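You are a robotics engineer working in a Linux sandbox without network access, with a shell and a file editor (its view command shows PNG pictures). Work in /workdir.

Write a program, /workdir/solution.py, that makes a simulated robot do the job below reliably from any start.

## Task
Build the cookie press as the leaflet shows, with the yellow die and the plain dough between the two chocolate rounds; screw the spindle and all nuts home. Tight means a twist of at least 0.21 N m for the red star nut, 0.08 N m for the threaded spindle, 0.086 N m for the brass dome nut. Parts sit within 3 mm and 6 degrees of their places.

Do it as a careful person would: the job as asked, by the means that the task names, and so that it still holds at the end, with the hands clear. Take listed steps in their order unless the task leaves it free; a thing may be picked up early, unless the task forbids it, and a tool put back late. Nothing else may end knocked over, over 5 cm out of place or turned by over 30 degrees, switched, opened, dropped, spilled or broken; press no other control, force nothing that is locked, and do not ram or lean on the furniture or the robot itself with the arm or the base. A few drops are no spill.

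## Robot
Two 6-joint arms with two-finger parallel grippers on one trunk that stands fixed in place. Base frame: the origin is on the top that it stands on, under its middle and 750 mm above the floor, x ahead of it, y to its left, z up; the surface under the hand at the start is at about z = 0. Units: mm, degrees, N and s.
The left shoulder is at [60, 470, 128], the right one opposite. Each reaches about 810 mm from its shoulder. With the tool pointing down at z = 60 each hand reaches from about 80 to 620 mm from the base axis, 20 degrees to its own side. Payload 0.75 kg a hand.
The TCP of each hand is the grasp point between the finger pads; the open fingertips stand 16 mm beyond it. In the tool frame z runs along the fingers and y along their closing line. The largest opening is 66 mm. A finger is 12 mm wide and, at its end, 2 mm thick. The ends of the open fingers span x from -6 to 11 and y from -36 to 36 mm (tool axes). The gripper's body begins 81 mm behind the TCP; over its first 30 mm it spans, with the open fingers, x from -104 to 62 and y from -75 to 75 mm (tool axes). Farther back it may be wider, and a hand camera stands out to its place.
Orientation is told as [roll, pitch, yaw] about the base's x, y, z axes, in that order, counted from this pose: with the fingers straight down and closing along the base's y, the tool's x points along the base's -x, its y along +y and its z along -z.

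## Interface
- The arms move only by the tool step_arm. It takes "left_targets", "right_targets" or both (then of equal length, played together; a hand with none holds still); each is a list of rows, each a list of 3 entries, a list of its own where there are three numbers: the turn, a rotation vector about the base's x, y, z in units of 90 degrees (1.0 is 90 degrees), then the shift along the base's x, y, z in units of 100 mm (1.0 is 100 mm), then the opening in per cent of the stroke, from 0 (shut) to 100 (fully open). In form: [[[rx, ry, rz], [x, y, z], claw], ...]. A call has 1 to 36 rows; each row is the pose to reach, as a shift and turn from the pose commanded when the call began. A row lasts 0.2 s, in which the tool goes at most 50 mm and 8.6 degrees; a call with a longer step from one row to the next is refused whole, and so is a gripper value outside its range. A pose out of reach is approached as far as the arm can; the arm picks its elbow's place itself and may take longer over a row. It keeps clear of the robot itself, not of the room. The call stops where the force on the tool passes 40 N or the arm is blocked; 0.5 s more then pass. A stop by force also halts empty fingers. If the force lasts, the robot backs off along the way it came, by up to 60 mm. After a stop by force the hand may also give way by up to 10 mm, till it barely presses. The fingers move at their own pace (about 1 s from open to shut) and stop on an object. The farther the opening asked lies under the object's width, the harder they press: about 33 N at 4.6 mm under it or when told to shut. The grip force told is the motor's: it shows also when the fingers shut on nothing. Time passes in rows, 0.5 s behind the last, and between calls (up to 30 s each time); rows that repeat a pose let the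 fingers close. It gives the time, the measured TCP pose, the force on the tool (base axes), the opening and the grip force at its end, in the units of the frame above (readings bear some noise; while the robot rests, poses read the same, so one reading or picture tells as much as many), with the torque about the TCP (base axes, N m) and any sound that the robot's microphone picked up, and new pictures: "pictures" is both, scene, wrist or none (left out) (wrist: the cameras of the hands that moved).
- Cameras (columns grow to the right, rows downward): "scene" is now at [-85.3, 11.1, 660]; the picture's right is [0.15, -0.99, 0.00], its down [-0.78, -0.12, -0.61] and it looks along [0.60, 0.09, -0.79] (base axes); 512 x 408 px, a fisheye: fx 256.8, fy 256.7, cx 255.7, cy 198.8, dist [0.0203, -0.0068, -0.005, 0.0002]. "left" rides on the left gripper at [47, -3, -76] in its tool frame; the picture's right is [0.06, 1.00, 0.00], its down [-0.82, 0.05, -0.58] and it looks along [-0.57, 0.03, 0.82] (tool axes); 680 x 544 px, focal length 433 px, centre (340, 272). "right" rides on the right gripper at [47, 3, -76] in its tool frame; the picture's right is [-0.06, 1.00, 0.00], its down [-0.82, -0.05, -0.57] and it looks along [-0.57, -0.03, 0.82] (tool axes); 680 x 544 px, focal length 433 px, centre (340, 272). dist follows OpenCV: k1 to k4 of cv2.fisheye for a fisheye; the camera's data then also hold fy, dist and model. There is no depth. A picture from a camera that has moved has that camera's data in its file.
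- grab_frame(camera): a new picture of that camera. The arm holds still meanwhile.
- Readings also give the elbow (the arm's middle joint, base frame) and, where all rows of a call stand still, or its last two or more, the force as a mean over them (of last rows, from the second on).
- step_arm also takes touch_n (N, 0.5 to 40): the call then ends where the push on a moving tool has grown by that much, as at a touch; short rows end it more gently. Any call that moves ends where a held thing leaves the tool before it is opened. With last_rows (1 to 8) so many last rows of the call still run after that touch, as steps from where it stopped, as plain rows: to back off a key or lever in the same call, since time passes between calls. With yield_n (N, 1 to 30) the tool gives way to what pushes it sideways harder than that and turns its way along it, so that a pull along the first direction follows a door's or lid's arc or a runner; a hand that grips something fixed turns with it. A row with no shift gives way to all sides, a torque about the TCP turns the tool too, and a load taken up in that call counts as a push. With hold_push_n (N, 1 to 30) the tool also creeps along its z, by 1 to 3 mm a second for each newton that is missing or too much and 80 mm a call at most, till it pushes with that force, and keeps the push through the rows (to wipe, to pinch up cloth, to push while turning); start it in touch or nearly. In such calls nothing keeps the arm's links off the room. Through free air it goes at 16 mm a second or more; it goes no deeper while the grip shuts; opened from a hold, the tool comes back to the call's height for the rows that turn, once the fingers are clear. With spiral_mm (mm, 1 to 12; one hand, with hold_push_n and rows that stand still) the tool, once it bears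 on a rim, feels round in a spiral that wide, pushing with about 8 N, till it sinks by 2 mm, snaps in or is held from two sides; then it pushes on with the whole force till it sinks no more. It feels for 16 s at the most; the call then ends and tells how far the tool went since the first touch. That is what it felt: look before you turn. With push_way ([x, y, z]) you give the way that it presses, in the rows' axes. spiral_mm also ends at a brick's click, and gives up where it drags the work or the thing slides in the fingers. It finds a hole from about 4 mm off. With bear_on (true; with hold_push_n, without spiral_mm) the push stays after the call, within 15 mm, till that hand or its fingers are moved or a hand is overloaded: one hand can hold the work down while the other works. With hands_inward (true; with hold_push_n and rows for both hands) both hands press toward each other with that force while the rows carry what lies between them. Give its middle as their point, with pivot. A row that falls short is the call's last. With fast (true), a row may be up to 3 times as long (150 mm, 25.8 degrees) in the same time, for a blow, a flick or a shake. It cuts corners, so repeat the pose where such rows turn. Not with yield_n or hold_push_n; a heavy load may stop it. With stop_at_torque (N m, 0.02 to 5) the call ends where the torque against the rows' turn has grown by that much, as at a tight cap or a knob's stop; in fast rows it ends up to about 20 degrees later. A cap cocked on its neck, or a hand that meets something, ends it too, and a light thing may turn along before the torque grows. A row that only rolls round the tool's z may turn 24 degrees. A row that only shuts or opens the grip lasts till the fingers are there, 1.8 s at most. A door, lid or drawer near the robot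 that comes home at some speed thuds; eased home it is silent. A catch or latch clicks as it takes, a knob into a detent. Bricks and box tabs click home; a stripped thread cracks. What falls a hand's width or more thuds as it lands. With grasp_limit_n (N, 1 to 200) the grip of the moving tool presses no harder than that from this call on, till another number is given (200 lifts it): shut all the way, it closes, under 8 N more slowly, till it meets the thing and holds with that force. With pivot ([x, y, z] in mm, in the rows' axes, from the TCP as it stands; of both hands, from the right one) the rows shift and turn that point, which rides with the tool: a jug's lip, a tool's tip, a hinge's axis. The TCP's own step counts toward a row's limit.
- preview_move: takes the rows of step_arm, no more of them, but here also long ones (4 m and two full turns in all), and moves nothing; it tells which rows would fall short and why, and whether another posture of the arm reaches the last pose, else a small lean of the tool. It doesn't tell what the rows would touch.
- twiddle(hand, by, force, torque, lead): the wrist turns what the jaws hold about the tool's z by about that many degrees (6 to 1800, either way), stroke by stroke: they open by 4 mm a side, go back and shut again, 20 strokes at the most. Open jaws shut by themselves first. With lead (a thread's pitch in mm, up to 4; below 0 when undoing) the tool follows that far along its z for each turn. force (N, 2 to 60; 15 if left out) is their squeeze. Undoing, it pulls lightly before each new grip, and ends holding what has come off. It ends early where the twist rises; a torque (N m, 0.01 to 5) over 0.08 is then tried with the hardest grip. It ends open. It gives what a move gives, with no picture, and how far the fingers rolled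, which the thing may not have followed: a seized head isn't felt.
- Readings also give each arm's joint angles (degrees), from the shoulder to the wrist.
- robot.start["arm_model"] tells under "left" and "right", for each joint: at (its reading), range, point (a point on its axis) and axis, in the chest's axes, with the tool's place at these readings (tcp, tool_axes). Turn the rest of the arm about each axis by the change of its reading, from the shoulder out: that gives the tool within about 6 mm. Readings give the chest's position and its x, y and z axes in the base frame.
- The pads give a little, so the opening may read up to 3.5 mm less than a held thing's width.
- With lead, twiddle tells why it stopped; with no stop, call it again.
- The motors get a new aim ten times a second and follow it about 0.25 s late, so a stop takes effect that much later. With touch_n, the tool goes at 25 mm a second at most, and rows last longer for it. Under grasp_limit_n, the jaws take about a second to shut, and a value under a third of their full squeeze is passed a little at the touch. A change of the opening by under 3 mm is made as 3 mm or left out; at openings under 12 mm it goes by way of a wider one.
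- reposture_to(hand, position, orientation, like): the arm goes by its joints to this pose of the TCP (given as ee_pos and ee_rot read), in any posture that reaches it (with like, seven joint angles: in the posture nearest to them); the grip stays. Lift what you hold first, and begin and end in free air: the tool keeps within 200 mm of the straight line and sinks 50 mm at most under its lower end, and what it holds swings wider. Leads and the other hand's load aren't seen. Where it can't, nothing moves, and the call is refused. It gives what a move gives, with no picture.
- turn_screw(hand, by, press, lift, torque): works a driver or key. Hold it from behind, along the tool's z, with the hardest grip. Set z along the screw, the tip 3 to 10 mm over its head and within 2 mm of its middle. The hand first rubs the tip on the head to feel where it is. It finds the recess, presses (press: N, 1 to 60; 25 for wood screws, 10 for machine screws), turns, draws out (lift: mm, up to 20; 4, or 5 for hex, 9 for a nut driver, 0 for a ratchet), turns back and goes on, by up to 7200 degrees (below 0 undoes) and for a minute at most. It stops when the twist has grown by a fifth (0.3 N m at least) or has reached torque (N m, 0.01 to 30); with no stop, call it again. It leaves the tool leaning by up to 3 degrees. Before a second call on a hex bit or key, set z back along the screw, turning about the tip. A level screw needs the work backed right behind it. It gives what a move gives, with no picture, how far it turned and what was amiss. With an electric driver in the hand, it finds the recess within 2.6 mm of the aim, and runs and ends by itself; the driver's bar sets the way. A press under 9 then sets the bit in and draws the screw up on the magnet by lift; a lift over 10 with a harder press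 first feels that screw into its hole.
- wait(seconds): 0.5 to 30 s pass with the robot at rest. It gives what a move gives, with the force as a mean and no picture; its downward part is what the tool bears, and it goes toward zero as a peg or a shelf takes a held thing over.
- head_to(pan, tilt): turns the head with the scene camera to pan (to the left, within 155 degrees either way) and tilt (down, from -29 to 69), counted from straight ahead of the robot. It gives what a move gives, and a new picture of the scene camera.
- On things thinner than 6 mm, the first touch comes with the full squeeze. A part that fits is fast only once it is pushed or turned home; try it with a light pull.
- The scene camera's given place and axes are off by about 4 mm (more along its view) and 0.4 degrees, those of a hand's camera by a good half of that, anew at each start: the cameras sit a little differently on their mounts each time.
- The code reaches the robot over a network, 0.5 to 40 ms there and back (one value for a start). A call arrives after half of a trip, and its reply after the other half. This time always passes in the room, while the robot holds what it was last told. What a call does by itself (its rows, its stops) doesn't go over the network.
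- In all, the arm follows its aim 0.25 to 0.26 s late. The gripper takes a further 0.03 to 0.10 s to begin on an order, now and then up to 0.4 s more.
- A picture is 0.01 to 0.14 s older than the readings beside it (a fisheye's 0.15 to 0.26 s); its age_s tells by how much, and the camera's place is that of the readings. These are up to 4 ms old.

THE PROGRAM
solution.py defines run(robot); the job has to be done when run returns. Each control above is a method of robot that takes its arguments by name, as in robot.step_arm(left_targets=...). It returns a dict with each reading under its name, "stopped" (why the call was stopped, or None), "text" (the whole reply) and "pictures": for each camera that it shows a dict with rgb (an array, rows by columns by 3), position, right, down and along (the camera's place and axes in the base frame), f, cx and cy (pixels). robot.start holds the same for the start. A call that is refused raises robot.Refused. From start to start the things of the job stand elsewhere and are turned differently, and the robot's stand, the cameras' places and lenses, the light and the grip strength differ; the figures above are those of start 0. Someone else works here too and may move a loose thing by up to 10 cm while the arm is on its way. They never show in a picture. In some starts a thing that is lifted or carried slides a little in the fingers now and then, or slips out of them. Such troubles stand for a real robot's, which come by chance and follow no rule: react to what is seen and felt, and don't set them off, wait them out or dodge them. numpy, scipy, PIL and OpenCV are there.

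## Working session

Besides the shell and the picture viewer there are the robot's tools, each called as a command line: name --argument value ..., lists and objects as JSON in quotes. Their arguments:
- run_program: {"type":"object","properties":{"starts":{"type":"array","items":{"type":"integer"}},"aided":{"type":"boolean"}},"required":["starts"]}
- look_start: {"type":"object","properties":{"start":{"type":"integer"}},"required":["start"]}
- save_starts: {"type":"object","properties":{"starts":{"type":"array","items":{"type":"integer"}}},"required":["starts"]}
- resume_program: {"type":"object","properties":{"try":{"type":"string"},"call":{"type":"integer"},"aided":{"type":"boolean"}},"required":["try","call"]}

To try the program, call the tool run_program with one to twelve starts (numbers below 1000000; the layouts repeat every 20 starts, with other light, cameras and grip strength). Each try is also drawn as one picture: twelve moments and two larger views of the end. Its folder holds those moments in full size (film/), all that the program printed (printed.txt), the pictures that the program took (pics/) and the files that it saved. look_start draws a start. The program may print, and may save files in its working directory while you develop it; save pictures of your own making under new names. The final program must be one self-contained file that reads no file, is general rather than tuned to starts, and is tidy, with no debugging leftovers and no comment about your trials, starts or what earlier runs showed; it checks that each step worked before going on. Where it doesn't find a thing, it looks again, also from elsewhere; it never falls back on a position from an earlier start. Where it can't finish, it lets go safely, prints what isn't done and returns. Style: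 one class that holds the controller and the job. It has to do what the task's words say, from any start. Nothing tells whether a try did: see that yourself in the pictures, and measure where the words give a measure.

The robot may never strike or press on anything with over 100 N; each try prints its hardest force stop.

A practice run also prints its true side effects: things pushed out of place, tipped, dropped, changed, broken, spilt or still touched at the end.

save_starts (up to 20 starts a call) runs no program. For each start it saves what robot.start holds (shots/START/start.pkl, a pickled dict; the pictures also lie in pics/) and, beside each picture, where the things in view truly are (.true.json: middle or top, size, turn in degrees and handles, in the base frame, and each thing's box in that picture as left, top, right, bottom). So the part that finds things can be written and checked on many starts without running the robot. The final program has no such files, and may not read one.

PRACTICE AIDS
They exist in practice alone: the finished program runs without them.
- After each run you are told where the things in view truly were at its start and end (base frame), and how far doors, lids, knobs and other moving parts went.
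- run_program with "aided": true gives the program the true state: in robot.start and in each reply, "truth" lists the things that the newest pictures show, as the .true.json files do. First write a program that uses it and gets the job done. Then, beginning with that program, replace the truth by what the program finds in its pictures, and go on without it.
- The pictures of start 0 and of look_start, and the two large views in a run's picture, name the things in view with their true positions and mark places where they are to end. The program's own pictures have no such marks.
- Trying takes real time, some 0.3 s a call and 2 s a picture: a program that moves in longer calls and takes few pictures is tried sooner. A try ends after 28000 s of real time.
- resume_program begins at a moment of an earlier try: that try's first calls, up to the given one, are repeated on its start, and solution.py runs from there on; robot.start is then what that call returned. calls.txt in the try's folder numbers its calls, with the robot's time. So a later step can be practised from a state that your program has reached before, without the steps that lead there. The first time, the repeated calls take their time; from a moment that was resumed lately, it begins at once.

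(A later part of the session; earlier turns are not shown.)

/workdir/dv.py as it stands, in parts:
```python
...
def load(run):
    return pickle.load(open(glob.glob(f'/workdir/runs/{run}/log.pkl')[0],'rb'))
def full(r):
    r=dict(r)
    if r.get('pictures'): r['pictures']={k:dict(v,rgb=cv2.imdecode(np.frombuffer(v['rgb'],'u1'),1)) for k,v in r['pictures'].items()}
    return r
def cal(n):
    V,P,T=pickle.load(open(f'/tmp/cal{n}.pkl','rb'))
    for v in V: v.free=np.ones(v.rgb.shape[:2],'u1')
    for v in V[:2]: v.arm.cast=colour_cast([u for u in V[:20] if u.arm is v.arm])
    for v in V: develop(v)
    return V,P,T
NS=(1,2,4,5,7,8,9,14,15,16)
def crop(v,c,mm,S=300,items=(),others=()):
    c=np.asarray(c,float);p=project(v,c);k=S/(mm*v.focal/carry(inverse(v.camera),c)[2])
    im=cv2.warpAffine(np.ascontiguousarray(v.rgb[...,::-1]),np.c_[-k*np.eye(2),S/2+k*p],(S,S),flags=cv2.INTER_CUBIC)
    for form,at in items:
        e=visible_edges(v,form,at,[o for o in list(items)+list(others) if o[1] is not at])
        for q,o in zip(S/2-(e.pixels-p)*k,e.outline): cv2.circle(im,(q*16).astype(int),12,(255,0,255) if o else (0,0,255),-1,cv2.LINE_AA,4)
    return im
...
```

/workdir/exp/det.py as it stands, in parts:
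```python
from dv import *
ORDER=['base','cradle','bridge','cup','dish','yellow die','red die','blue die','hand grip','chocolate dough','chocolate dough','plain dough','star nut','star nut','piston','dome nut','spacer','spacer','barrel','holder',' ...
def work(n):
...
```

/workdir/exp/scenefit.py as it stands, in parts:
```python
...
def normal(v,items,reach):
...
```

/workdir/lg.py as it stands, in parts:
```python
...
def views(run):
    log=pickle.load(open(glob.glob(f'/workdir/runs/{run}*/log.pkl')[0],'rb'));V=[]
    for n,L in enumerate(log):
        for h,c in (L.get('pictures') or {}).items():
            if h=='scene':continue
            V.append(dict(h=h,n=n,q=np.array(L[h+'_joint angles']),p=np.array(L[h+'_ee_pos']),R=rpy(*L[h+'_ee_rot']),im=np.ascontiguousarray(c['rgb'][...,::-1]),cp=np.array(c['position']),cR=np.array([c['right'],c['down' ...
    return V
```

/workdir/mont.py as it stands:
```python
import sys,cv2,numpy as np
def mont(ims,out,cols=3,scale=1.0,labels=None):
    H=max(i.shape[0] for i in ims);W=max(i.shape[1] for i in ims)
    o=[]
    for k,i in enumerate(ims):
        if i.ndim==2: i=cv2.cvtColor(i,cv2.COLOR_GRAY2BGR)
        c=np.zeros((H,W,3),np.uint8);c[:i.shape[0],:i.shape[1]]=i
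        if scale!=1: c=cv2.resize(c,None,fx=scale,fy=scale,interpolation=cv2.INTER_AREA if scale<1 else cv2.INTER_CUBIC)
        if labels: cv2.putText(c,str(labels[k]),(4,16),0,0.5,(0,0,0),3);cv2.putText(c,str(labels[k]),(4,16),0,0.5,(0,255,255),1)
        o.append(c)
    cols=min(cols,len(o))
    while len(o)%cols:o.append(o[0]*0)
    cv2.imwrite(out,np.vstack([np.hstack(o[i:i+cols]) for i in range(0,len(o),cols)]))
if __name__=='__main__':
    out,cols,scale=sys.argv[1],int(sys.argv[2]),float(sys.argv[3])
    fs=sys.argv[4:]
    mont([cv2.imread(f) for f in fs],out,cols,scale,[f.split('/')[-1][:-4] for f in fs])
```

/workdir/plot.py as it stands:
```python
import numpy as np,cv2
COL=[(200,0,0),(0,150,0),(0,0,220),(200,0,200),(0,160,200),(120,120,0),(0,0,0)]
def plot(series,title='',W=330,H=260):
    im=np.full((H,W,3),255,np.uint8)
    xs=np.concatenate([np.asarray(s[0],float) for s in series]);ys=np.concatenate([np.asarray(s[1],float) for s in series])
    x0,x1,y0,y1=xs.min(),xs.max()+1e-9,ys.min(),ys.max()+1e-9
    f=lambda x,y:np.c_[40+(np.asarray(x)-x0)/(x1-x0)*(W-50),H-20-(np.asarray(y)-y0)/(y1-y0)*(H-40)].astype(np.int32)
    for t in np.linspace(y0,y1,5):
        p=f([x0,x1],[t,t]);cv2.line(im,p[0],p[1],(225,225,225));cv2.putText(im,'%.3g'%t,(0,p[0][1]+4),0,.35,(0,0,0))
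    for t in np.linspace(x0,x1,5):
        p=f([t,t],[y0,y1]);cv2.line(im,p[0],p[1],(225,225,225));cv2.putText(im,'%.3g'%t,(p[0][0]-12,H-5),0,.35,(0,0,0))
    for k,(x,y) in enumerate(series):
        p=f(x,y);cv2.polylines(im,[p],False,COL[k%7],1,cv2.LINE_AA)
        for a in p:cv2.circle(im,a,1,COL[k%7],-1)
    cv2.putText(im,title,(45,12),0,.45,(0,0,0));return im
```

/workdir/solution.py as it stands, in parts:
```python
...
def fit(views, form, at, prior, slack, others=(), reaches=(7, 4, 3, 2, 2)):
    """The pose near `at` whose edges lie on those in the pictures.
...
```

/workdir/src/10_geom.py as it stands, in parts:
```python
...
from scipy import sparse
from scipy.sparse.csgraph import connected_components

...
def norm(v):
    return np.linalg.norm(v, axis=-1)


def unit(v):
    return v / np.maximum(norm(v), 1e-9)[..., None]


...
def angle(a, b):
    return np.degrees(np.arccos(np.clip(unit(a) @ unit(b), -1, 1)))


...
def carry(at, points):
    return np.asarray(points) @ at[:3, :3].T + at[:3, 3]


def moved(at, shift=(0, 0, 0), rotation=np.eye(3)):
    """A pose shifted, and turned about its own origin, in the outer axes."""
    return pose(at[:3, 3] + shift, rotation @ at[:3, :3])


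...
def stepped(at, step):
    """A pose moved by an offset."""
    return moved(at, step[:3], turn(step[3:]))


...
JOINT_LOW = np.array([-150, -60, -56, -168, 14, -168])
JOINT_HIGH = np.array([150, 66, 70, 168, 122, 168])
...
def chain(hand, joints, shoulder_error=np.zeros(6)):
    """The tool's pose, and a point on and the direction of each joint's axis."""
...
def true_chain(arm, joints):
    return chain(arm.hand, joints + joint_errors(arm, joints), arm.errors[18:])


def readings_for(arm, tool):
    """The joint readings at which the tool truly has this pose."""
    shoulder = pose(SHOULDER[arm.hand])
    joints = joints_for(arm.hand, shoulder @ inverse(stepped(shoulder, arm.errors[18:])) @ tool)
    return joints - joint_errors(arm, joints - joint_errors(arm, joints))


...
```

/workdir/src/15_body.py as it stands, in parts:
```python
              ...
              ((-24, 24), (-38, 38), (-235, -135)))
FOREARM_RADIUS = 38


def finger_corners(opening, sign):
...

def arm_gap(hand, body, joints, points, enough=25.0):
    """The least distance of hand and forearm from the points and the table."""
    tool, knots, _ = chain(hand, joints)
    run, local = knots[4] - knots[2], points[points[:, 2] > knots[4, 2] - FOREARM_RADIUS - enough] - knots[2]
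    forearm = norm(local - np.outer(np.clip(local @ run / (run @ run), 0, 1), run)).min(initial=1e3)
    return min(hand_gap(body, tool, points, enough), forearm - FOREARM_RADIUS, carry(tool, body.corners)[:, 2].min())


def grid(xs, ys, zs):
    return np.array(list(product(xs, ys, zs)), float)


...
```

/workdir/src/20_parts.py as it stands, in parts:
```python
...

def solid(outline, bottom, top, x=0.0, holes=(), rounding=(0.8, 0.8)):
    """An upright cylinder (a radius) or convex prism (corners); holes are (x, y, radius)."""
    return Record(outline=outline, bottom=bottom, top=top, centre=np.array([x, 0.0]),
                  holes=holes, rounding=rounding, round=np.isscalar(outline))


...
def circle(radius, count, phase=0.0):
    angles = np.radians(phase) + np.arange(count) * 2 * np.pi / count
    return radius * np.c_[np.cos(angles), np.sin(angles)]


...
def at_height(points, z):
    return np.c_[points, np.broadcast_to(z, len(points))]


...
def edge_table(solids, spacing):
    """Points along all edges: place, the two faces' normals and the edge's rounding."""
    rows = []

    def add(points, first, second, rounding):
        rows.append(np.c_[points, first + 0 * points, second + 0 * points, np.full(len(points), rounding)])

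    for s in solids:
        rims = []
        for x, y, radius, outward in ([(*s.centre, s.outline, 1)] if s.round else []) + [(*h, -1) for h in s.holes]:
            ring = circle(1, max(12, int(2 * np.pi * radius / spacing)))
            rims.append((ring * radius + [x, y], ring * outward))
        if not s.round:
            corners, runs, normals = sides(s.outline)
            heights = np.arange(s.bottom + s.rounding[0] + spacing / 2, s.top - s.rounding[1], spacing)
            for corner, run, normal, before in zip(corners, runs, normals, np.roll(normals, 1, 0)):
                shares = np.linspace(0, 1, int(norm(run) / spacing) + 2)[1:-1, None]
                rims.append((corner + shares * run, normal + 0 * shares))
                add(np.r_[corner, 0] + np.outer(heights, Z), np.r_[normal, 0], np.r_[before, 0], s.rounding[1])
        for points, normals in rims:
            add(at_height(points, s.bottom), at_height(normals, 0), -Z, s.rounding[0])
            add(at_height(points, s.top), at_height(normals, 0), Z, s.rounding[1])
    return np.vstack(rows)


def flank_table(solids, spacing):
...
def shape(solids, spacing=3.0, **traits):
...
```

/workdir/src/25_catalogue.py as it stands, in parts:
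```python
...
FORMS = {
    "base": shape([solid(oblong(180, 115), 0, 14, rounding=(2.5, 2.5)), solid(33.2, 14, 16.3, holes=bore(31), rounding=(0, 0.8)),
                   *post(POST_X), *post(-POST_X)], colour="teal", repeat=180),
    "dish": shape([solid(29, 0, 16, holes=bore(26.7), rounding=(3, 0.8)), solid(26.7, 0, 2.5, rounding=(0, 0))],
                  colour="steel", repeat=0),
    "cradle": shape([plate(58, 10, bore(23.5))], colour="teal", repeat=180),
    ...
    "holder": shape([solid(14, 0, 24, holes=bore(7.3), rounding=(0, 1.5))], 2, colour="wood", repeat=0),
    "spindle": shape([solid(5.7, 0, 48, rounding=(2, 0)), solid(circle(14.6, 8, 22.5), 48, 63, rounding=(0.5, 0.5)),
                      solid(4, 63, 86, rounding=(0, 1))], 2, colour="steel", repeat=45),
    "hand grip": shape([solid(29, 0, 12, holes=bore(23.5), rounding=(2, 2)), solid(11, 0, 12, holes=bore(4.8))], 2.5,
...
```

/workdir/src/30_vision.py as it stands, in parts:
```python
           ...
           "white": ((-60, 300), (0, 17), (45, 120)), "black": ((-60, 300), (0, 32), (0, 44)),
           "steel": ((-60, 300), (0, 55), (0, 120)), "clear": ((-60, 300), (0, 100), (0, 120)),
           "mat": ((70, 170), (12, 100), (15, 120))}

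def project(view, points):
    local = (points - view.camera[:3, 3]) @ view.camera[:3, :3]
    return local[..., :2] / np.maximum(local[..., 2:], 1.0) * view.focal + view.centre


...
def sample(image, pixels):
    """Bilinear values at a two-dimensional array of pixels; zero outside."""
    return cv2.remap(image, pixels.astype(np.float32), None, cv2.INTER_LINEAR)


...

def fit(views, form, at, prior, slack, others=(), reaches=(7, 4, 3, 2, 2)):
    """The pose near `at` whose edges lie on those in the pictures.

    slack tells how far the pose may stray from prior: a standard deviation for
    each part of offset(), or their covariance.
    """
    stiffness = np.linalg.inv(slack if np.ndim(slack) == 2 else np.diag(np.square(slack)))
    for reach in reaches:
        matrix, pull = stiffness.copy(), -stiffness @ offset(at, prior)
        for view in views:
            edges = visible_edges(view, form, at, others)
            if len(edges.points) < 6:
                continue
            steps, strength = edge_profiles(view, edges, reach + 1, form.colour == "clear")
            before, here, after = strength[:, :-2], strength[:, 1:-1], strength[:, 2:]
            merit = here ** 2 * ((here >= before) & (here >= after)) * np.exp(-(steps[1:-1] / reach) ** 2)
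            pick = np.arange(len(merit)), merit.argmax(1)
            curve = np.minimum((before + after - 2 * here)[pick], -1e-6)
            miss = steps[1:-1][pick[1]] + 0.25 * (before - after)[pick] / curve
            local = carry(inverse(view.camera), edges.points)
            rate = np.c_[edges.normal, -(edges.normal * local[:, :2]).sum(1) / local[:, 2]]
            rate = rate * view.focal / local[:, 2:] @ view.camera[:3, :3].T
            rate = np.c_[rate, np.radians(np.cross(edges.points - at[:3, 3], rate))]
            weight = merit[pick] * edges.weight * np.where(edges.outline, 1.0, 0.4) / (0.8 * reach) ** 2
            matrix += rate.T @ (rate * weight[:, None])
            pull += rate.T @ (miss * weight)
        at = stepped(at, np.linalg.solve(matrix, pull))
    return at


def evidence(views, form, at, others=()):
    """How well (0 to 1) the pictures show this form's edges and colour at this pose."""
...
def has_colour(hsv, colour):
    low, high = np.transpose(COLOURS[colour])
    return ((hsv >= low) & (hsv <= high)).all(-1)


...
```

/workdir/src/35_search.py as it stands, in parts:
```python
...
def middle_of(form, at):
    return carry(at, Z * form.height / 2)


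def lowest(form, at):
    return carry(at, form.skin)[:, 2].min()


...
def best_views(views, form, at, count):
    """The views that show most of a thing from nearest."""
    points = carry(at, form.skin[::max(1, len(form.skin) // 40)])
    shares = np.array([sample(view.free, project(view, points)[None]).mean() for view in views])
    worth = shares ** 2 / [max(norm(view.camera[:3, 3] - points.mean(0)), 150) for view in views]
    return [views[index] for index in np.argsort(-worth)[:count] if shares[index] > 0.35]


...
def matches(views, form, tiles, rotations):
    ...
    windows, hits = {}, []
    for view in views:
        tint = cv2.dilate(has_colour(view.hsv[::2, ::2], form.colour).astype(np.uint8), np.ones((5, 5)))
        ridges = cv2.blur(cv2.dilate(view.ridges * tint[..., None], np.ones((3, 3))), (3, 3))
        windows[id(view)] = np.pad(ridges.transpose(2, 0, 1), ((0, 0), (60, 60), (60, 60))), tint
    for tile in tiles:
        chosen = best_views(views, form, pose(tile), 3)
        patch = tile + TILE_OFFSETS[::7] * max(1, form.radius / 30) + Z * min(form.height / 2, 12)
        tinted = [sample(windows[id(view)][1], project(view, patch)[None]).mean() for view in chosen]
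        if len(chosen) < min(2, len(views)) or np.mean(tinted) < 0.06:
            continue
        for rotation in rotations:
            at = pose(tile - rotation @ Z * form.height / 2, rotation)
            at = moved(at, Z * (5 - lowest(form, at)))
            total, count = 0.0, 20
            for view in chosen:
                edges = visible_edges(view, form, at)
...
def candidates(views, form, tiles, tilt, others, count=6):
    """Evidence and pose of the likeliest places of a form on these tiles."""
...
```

```bash
cd /workdir && sed -i 's|project(view, patch)\[None\]).mean()|project(view, patch)[None] / 2).mean()|' src/35_search.py && cat py && sed -i 's/PYTHONPATH/OMP_NUM_THREADS=1 OPENBLAS_NUM_THREADS=1 PYTHONPATH/' py && time ./py exp/det.py
```

```text
#!/bin/bash
PYTHONPATH=$PYTHONPATH:/workdir OPENBLAS_NUM_THREADS=1 exec python "$@"
[1, 2, 4, 5, 7, 8, 9, 14, 15, 16]
base        87/ 0        88/20        87/28        89/27        88/26        87/16        87/25        86/16        88/18        88/29        30.1s
cradle      93/52        91/51        93/43        90/46t6      94/45        95/50        95/53        95/44        92/54t7      94/41        11.8s
bridge      94/55        94/49        95/51        93/50        94/51        91/50        93/50        91/46        94/53        95/52        11.3s
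cup         91/51        92/40        91/46        93/55        94/54        93/41        94/42        93/39        90/53        94/54        1.0s
dish        89/89        91/84        88/86        89/89!357    91/89        91/89        91/88        91/91        91/89        92/89        1.5s
yellow die  86/30        83/29        87/13        86/16        81/24        79/28        88/27        82/28        89/37        84/31        1.1s
red die     94/35        94/36        93/26        94/30        94/22        94/17        94/27        93/29        94/27        94/26        0.8s
blue die    94/ 0        93/ 0        94/ 0        94/ 0        94/ 0        93/ 0        93/ 0        92/ 0        94/ 0        94/ 0        0.5s
hand grip   79/14        77/20        77/63        77/26        80/52        78/17        77/57        81/32        79/11        78/18        1.5s
chocolate d 92/12        91/ 0        92/29        93/25        92/30        91/25        92/13        90/28        91/51        92/28        0.9s
chocolate d 91/15        91/18        92/30        93/25        92/30        91/25        92/39        89/28        91/51        91/28        0.9s
plain dough 91/29        86/35        89/ 1        91/14        88/12        87/35        88/31        90/27        85/30        89/38        0.8s
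star nut    86/ 5        84/ 0        83/ 0        88/ 4        86/ 7        86/ 0        87/ 5        86/ 7        86/ 4        87/ 0        2.8s
star nut    84/ 6        83/ 5t21     82/ 3t20     86/ 6        83/12        85/ 5        85/ 7        85/ 8        85/ 5        82/ 8        2.7s
piston      85/45        78/42t22     87/39        85/36        88/43        82/36        80/39t32     77/41t31     85/41        86/41        4.7s
dome nut    83/31        82/32        80/29        82/27        83/32        80/30        82/32        84/32        81/19        81/37        0.9s
spacer      83/38        79/37        81/27        81/37        83/39        82/51        79/36        76/34        84/38        85/46        1.5s
spacer      81/40        78/37        78/30        81/37        79/39        78/51        75/36        74/38        83/38        80/46        1.5s
barrel      70/32        69/36        74/38        70/42        72/34        67/36        68/35        74/50        70/32        69/35        1.6s
holder      82/33        71/38        83/40        81/28        64/41        81/39        76/35        79/35        84/38        83/41        1.1s
spindle     61/54t81     63/40t81     71/58t81     65/41t89     64/51        63/53t83     55/51t89     53/32t90     52/50t89     54/50t90     25.9s
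real	8m54.349s
user	17m31.565s
sys	0m1.411s
```

```bash
cd /workdir && cat > /tmp/a.py <<'E'
from dv import *
R=pickle.load(open('/tmp/det.pkl','rb'));ims=[];f=FORMS['spindle']
for n,o in R.items():
    V,P,T=cal(n);a=o[-1][6];print(n,middle_of(f,a),a[:3,2],lowest(f,a))
    ims.append(crop(best_views(V,f,a,1)[0],middle_of(f,a),110,300,[(f,a)]))
V,P,T=cal(107);a=R[7][-1][6];vs=best_views(V,f,a,4);a=fit(vs,f,a,a,[3,3,2,2,2,9]);vs.sort(key=lambda v:v.camera[2,3])
ims+=[crop(vs[0],carry(a,Z*55),70,300),crop(vs[0],carry(a,Z*36),30,300)]
mont(ims,'v/a.png',6)
v=vs[0];r=unit(np.cross(a[:3,2],v.camera[:3,3]-a[:3,3]));zs=np.arange(24,50,.5)
pts=carry(a,zs[:,None]*Z)[:,None]+np.arange(-8,8.01,.1)[:,None]*r
L=sample(v.lab,project(v,pts));print(np.c_[zs,(L[...,2]<9).sum(1)*.05].T)
E
./py /tmp/a.py
```

```text
1 [384.33 223.36  23.63] [ 0.42 -0.9   0.15] 10.55467805161039
2 [446.28 287.16  19.68] [-0.79 -0.59  0.15] 6.454678243618613
4 [349.27 326.85  22.38] [-0.93 -0.33  0.15] 9.748039848580513
5 [283.04 402.83  24.72] [0.39 0.92 0.  ] 11.208776257366907
7 [427.92 333.19  53.47] [-0. -0.  1.] 10.470234080806122
8 [450.81 379.61  13.08] [-0.19  0.98  0.11] 0.17418804714244018
9 [ 531.88 -155.3    14.24] [ 0.08 -1.    0.  ] 0.5155272127767958
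14 [407.16 400.19  14.38] [ 0.75  0.67 -0.  ] -0.12826962465768332
15 [396.13 508.45  14.37] [-0.88  0.47  0.  ] 0.7901707277095706
16 [540.56 -65.93  13.59] [-0.07  1.   -0.  ] -0.22558164832594585
[[24.   24.5  25.   25.5  26.   26.5  27.   27.5  28.   28.5  29.   29.5  30.   30.5  31.   31.5  32.   32.5  33.   33.5  34.   34.5  35.   35.5  36.   36.5  37.   37.5  38.   38.5  39.   39.5
  40.   40.5  41.   41.5  42.   42.5  43.   43.5  44.   44.5  45.   45.5  46.   46.5  47.   47.5  48.   48.5  49.   49.5 ]
 [ 6.65  6.45  6.05  4.15  5.3   5.4   5.55  5.4   5.6   5.95  7.5   6.5   6.9   7.45  8.05  8.05  8.05  8.05  8.05  7.15  5.15  6.95  7.6   8.05  8.05  8.05  8.05  8.05  5.3   4.35  6.95  7.75
   8.05  8.05  8.05  8.05  6.4   4.7   4.1   3.25  2.15  2.15  2.2   2.25  2.45  2.8   3.6   3.35  4.35  4.55  4.85  5.4 ]]
```

View /workdir/v/a.png

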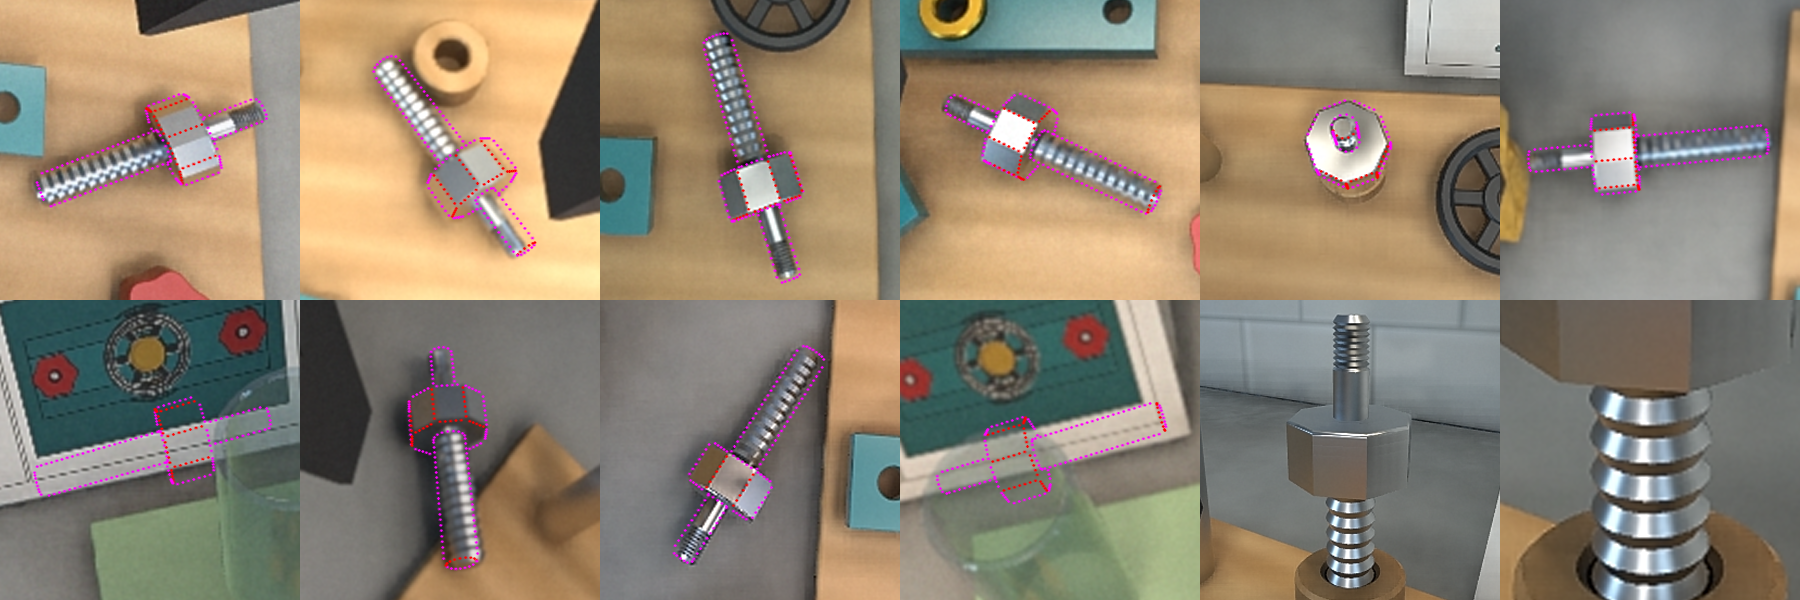

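```bash
cd /workdir && python - <<'E'
p='src/20_parts.py';s=open(p).read()
s=s.replace('''holes=(), rounding=(0.8, 0.8)):
    """An upright cylinder (a radius) or convex prism (corners); holes are (x, y, radius)."""''','''holes=(), rounding=(0.8, 0.8), crests=()):
    """An upright cylinder (a radius) or convex prism (corners); holes are (x, y, radius), crests a thread's heights."""''')
s=s.replace("rounding=rounding, round=","rounding=rounding, crests=crests, round=")
s=s.replace('''Z, s.rounding[1])
    return''','''Z, s.rounding[1])
            for z in s.crests:
                add(at_height(points, z), unit(at_height(normals, 0.3)), unit(at_height(normals, -0.3)), 0)
    return''')
open(p,'w').write(s)
p='src/25_catalogue.py';s=open(p).read()
s=s.replace('''shape([solid(5.7, 0, 48, rounding=(2, 0)), solid(circle(14.6, 8, 22.5), 48, 63, rounding=(0.5, 0.5)),
                      solid(4, 63, 86, rounding=(0, 1))], 2,''','''shape([solid(5.6, 0, 48, rounding=(1.5, 0), crests=np.arange(5.4, 46, 4)),
                      solid(circle(14.6, 8, 22.5), 48, 63, rounding=(0.5, 0.5)), solid(4, 63, 86, rounding=(0, 1))],
                     2,''')
open(p,'w').write(s)
p='src/30_vision.py';s=open(p).read()
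s=s.replace('"steel": ((-60, 300), (0, 55), (0, 120))','"steel": ((-60, 300), (0, 55), (22, 120))')
open(p,'w').write(s)
s=open('exp/det.py').read()
s=s.replace("'cup','dish','yellow die','red die','blue die','hand grip'","'cup','hand grip','yellow die','red die','blue die','dish'")
open('exp/det.py','w').write(s)
E
cat > /tmp/a.py <<'E'
from dv import *
R=pickle.load(open('/tmp/det.pkl','rb'));f=FORMS['spindle']
def work(n):
    V,P,T=cal(n);O=[(FORMS[o[0]],o[6]) for o in R[n][:-1]];tiles=grid(range(220,560,TILE),range(-400,640,TILE),[0])
    c=sorted(candidates(V,f,tiles,90,O,10)+candidates(V,f,tiles,0,O),key=lambda h:-h[0])
    print(n,[(int(100*s),middle_of(f,a).round().tolist(),int(angle(a[:3,2],Z))) for s,a in c[:4]],max(s for s,a in c if norm(middle_of(f,a)-middle_of(f,c[0][1]))>40).round(2),flush=True);return c[0][1]
from multiprocessing import Pool
for n,a in zip(NS,Pool(2).map(work,NS,1)): R[n][-1]=R[n][-1][:6]+(a,)
pickle.dump(R,open('/tmp/det.pkl','wb'))
E
./py /tmp/a.py
```

```text
2 [(54, [446.0, 287.0, 20.0], 81), (42, [443.0, 292.0, 24.0], 89), (32, [534.0, -6.0, 54.0], 0), (31, [534.0, -6.0, 54.0], 0)] 0.32
1 [(52, [385.0, 223.0, 24.0], 80), (50, [384.0, 223.0, 24.0], 81), (35, [396.0, 203.0, 24.0], 90), (35, [532.0, -9.0, 24.0], 90)] 0.36
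4 [(61, [349.0, 327.0, 22.0], 81), (53, [350.0, 327.0, 23.0], 89), (39, [327.0, 318.0, 24.0], 90), (38, [327.0, 320.0, 23.0], 90)] 0.34
5 [(54, [283.0, 403.0, 24.0], 89), (40, [292.0, 425.0, 25.0], 89), (33, [476.0, 17.0, 53.0], 0), (31, [483.0, 74.0, 53.0], 0)] 0.33
7 [(60, [428.0, 333.0, 54.0], 0), (60, [428.0, 333.0, 54.0], 0), (30, [497.0, 63.0, 53.0], 0), (29, [503.0, 60.0, 53.0], 0)] 0.3
8 [(50, [452.0, 380.0, 13.0], 84), (34, [548.0, -97.0, 43.0], 0), (31, [555.0, -96.0, 53.0], 0), (29, [540.0, 105.0, 43.0], 0)] 0.34
14 [(42, [407.0, 401.0, 14.0], 90), (31, [485.0, 152.0, 43.0], 0), (30, [555.0, -127.0, 24.0], 89), (30, [478.0, 152.0, 24.0], 89)] 0.31
9 [(45, [425.0, 420.0, 12.0], 82), (33, [548.0, 143.0, 43.0], 0), (31, [544.0, 143.0, 53.0], 0), (29, [553.0, -57.0, 43.0], 0)] 0.33
16 [(41, [466.0, 508.0, 14.0], 89), (34, [548.0, 21.0, 24.0], 90), (33, [563.0, 42.0, 43.0], 0), (33, [579.0, -78.0, 24.0], 90)] 0.34
15 [(45, [396.0, 509.0, 14.0], 89), (45, [396.0, 509.0, 14.0], 89), (32, [568.0, -19.0, 23.0], 90), (31, [564.0, -51.0, 24.0], 90)] 0.32
```

```bash
cd /workdir && python - <<'E'
p='src/15_body.py';s=open(p).read()
s=s.replace('''def arm_gap(hand, body, joints, points, enough=25.0):
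    """The least distance of hand and forearm from the points and the table."""
    tool, knots, _ = chain(hand, joints)''','''def arm_gap(arm, body, joints, points, enough=25.0):
    """The least distance of hand and forearm from the points and the table."""
    tool, knots, _ = true_chain(arm, joints)''')
s+='''def route(arm, body, goal, points, margin, dice):
    """Joint stations that lead to goal clear of the points (a lazy roadmap), or None."""
    ends = np.array([arm.joints, goal])
    nodes = list(ends)
    shifts = [(share, Z * rise) for share in (0, 1) for rise in (30, 60, 100, 150, 200)]
    shifts += zip(np.clip(dice.uniform(-0.3, 1.3, 150), 0, 1), dice.normal(Z * 70, 70, (150, 3)))
    for share, shift in shifts:
        tool = moved(true_chain(arm, ends[0] + share * (goal - ends[0]))[0], shift)
        nodes.append(np.clip(readings_for(arm, tool), JOINT_LOW, JOINT_HIGH))
    end_gaps = np.array([arm_gap(arm, body, joints, points) for joints in ends])

    def clear(joints):
        needed = (0.8 * end_gaps - 0.5 + 0.008 * margin * norm((joints - ends) * JOINT_LEVERS)).min()
        return arm_gap(arm, body, joints, points) > min(margin, needed)

    nodes = np.array(nodes[:2] + [joints for joints in nodes[2:] if clear(joints)])
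    lengths, checked = norm((nodes[:, None] - nodes) * JOINT_LEVERS) + 40, set()
    for _ in range(600):
        onward = dijkstra(lengths, indices=1, return_predecessors=True)[1]
        if onward[0] < 0:
            break
        way = [0]
        while way[-1] != 1:
            way.append(onward[way[-1]])
        for a, b in zip(way, way[1:]):
            between = np.linspace(nodes[a], nodes[b], int(lengths[a, b] / 7))[1:-1]
            if (a, b) not in checked and not all(map(clear, dice.permutation(between))):
                lengths[a, b] = lengths[b, a] = 0
                break
            checked.add((a, b))
        else:
            return nodes[way[1:]]
    return None


'''
s=s.replace("FOREARM_RADIUS = 38\n","FOREARM_RADIUS = 38\nJOINT_LEVERS = np.array([8.0, 8.0, 6.0, 3.5, 3.5, 1.8])\n")
open(p,'w').write(s)
p='src/10_geom.py';s=open(p).read()
s=s.replace("import connected_components","import connected_components, dijkstra")
open(p,'w').write(s)

p='src/35_search.py';s=open(p).read()
s+='''def polish(views, form, at, near, far, others, dice, tries=16):
    """The evidence for and the pose of a thing expected at `at`.

    It is fitted within the slack `near`; fits from random starts within `far`
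    take its place only if they are clearly better.
    """
    best = fit(views, form, at, at, near, others)
    score = evidence(views, form, best, others)
    bar = score + 0.04
    for step in dice.multivariate_normal(np.zeros(6), covariance(far), tries):
        start = stepped(at, step)
        place = fit(views, form, start, start, far, others, reaches=(16, 10, 6, 4, 3, 2, 2))
        found = evidence(views, form, place, others)
        if found > bar:
            best, score, bar = place, found, found
    return score, best


def leaflet_points(spots, dice):
    """Points all over the leaflet, which is the plane that holds most of the spots."""
    spots = spots[(spots[:, 2] > 30) & (spots[:, 0] < 720)]
    trios = spots[dice.integers(len(spots), size=(100, 3))]
    normals = unit(np.cross(trios[:, 1] - trios[:, 0], trios[:, 2] - trios[:, 0]) + 1e-6)
    close = np.abs(spots @ normals.T - (trios[:, 0] * normals).sum(1)) < 4
    spots = spots[close[:, close.sum(0).argmax()]]
    plane = np.linalg.lstsq(at_height(spots[:, 1:], 1), spots[:, 0], rcond=None)[0]
    points = grid([0], np.arange(spots[:, 1].min() - 30, spots[:, 1].max() + 40, 12), range(0, 310, 12))
    points[:, 0] = at_height(points[:, 1:], 1) @ plane
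    return points


def coloured_points(views, colour, height):
    """The points at this height that have this colour in nearly all views."""
    points = grid(range(150, 620, 7), range(-640, 760, 7), [height])
    votes = np.zeros((2, len(points)))
    for view in views:
        mask = np.dstack([view.free, view.free * has_colour(view.hsv, colour)])
        votes += sample(mask, project(view, points)[None])[0].T
    return points[(votes[0] > 1) & (votes[1] > 0.8 * votes[0])]


'''
open(p,'w').write(s)
p='src/30_vision.py';s=open(p).read()
s=s.replace('''"mat": ((70, 170), (12, 100), (15, 120))}''','''"board or mat": ((15, 170), (14, 100), (12, 120)), "cloth": ((35, 170), (56, 100), (10, 120))}''')
s=s.replace("np.linalg.inv(slack if np.ndim(slack) == 2 else np.diag(np.square(slack)))","np.linalg.inv(covariance(slack))")
s=s.replace('''def fit(views''','''def covariance(slack, axes=np.eye(3)):
    """The covariance of an offset with these standard deviations along and about the axes."""
    both = np.kron(np.eye(2), axes[:3, :3])
    return slack if np.ndim(slack) == 2 else both @ np.diag(np.square(slack)) @ both.T


def fit(views''')
open(p,'w').write(s)
E
cat > /tmp/a.py <<'E'
from dv import *
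R=pickle.load(open('/tmp/det.pkl','rb'));ims=[];W={}
for n in NS:
    V,P,T=cal(n);im=np.full((360,720,3),255,'u1');F=[]
    def dots(p,c,r=1):
        for x,y,z in p: cv2.circle(im,(int(390-y/2),int(355-x/2)),r,c,-1)
    for p,c in((leaflet_points(P,np.random.default_rng(0)),(150,150,150)),(coloured_points(V,'board or mat',10),(0,200,0)),(coloured_points(V,'cloth',30),(0,200,255)),(coloured_points(V,'cloth',50),(0,0,255)),(coloured_points(V,'cloth',80),(255,0,255))): dots(p,c);F.append(p)
    for o in R[n]: dots(carry(o[6],FORMS[o[0]].skin),(0,0,0),0)
    ims.append(im)
mont(ims,'v/a.png',3,.85,NS)
E
./py /tmp/a.py
```

```text
(no output)
```

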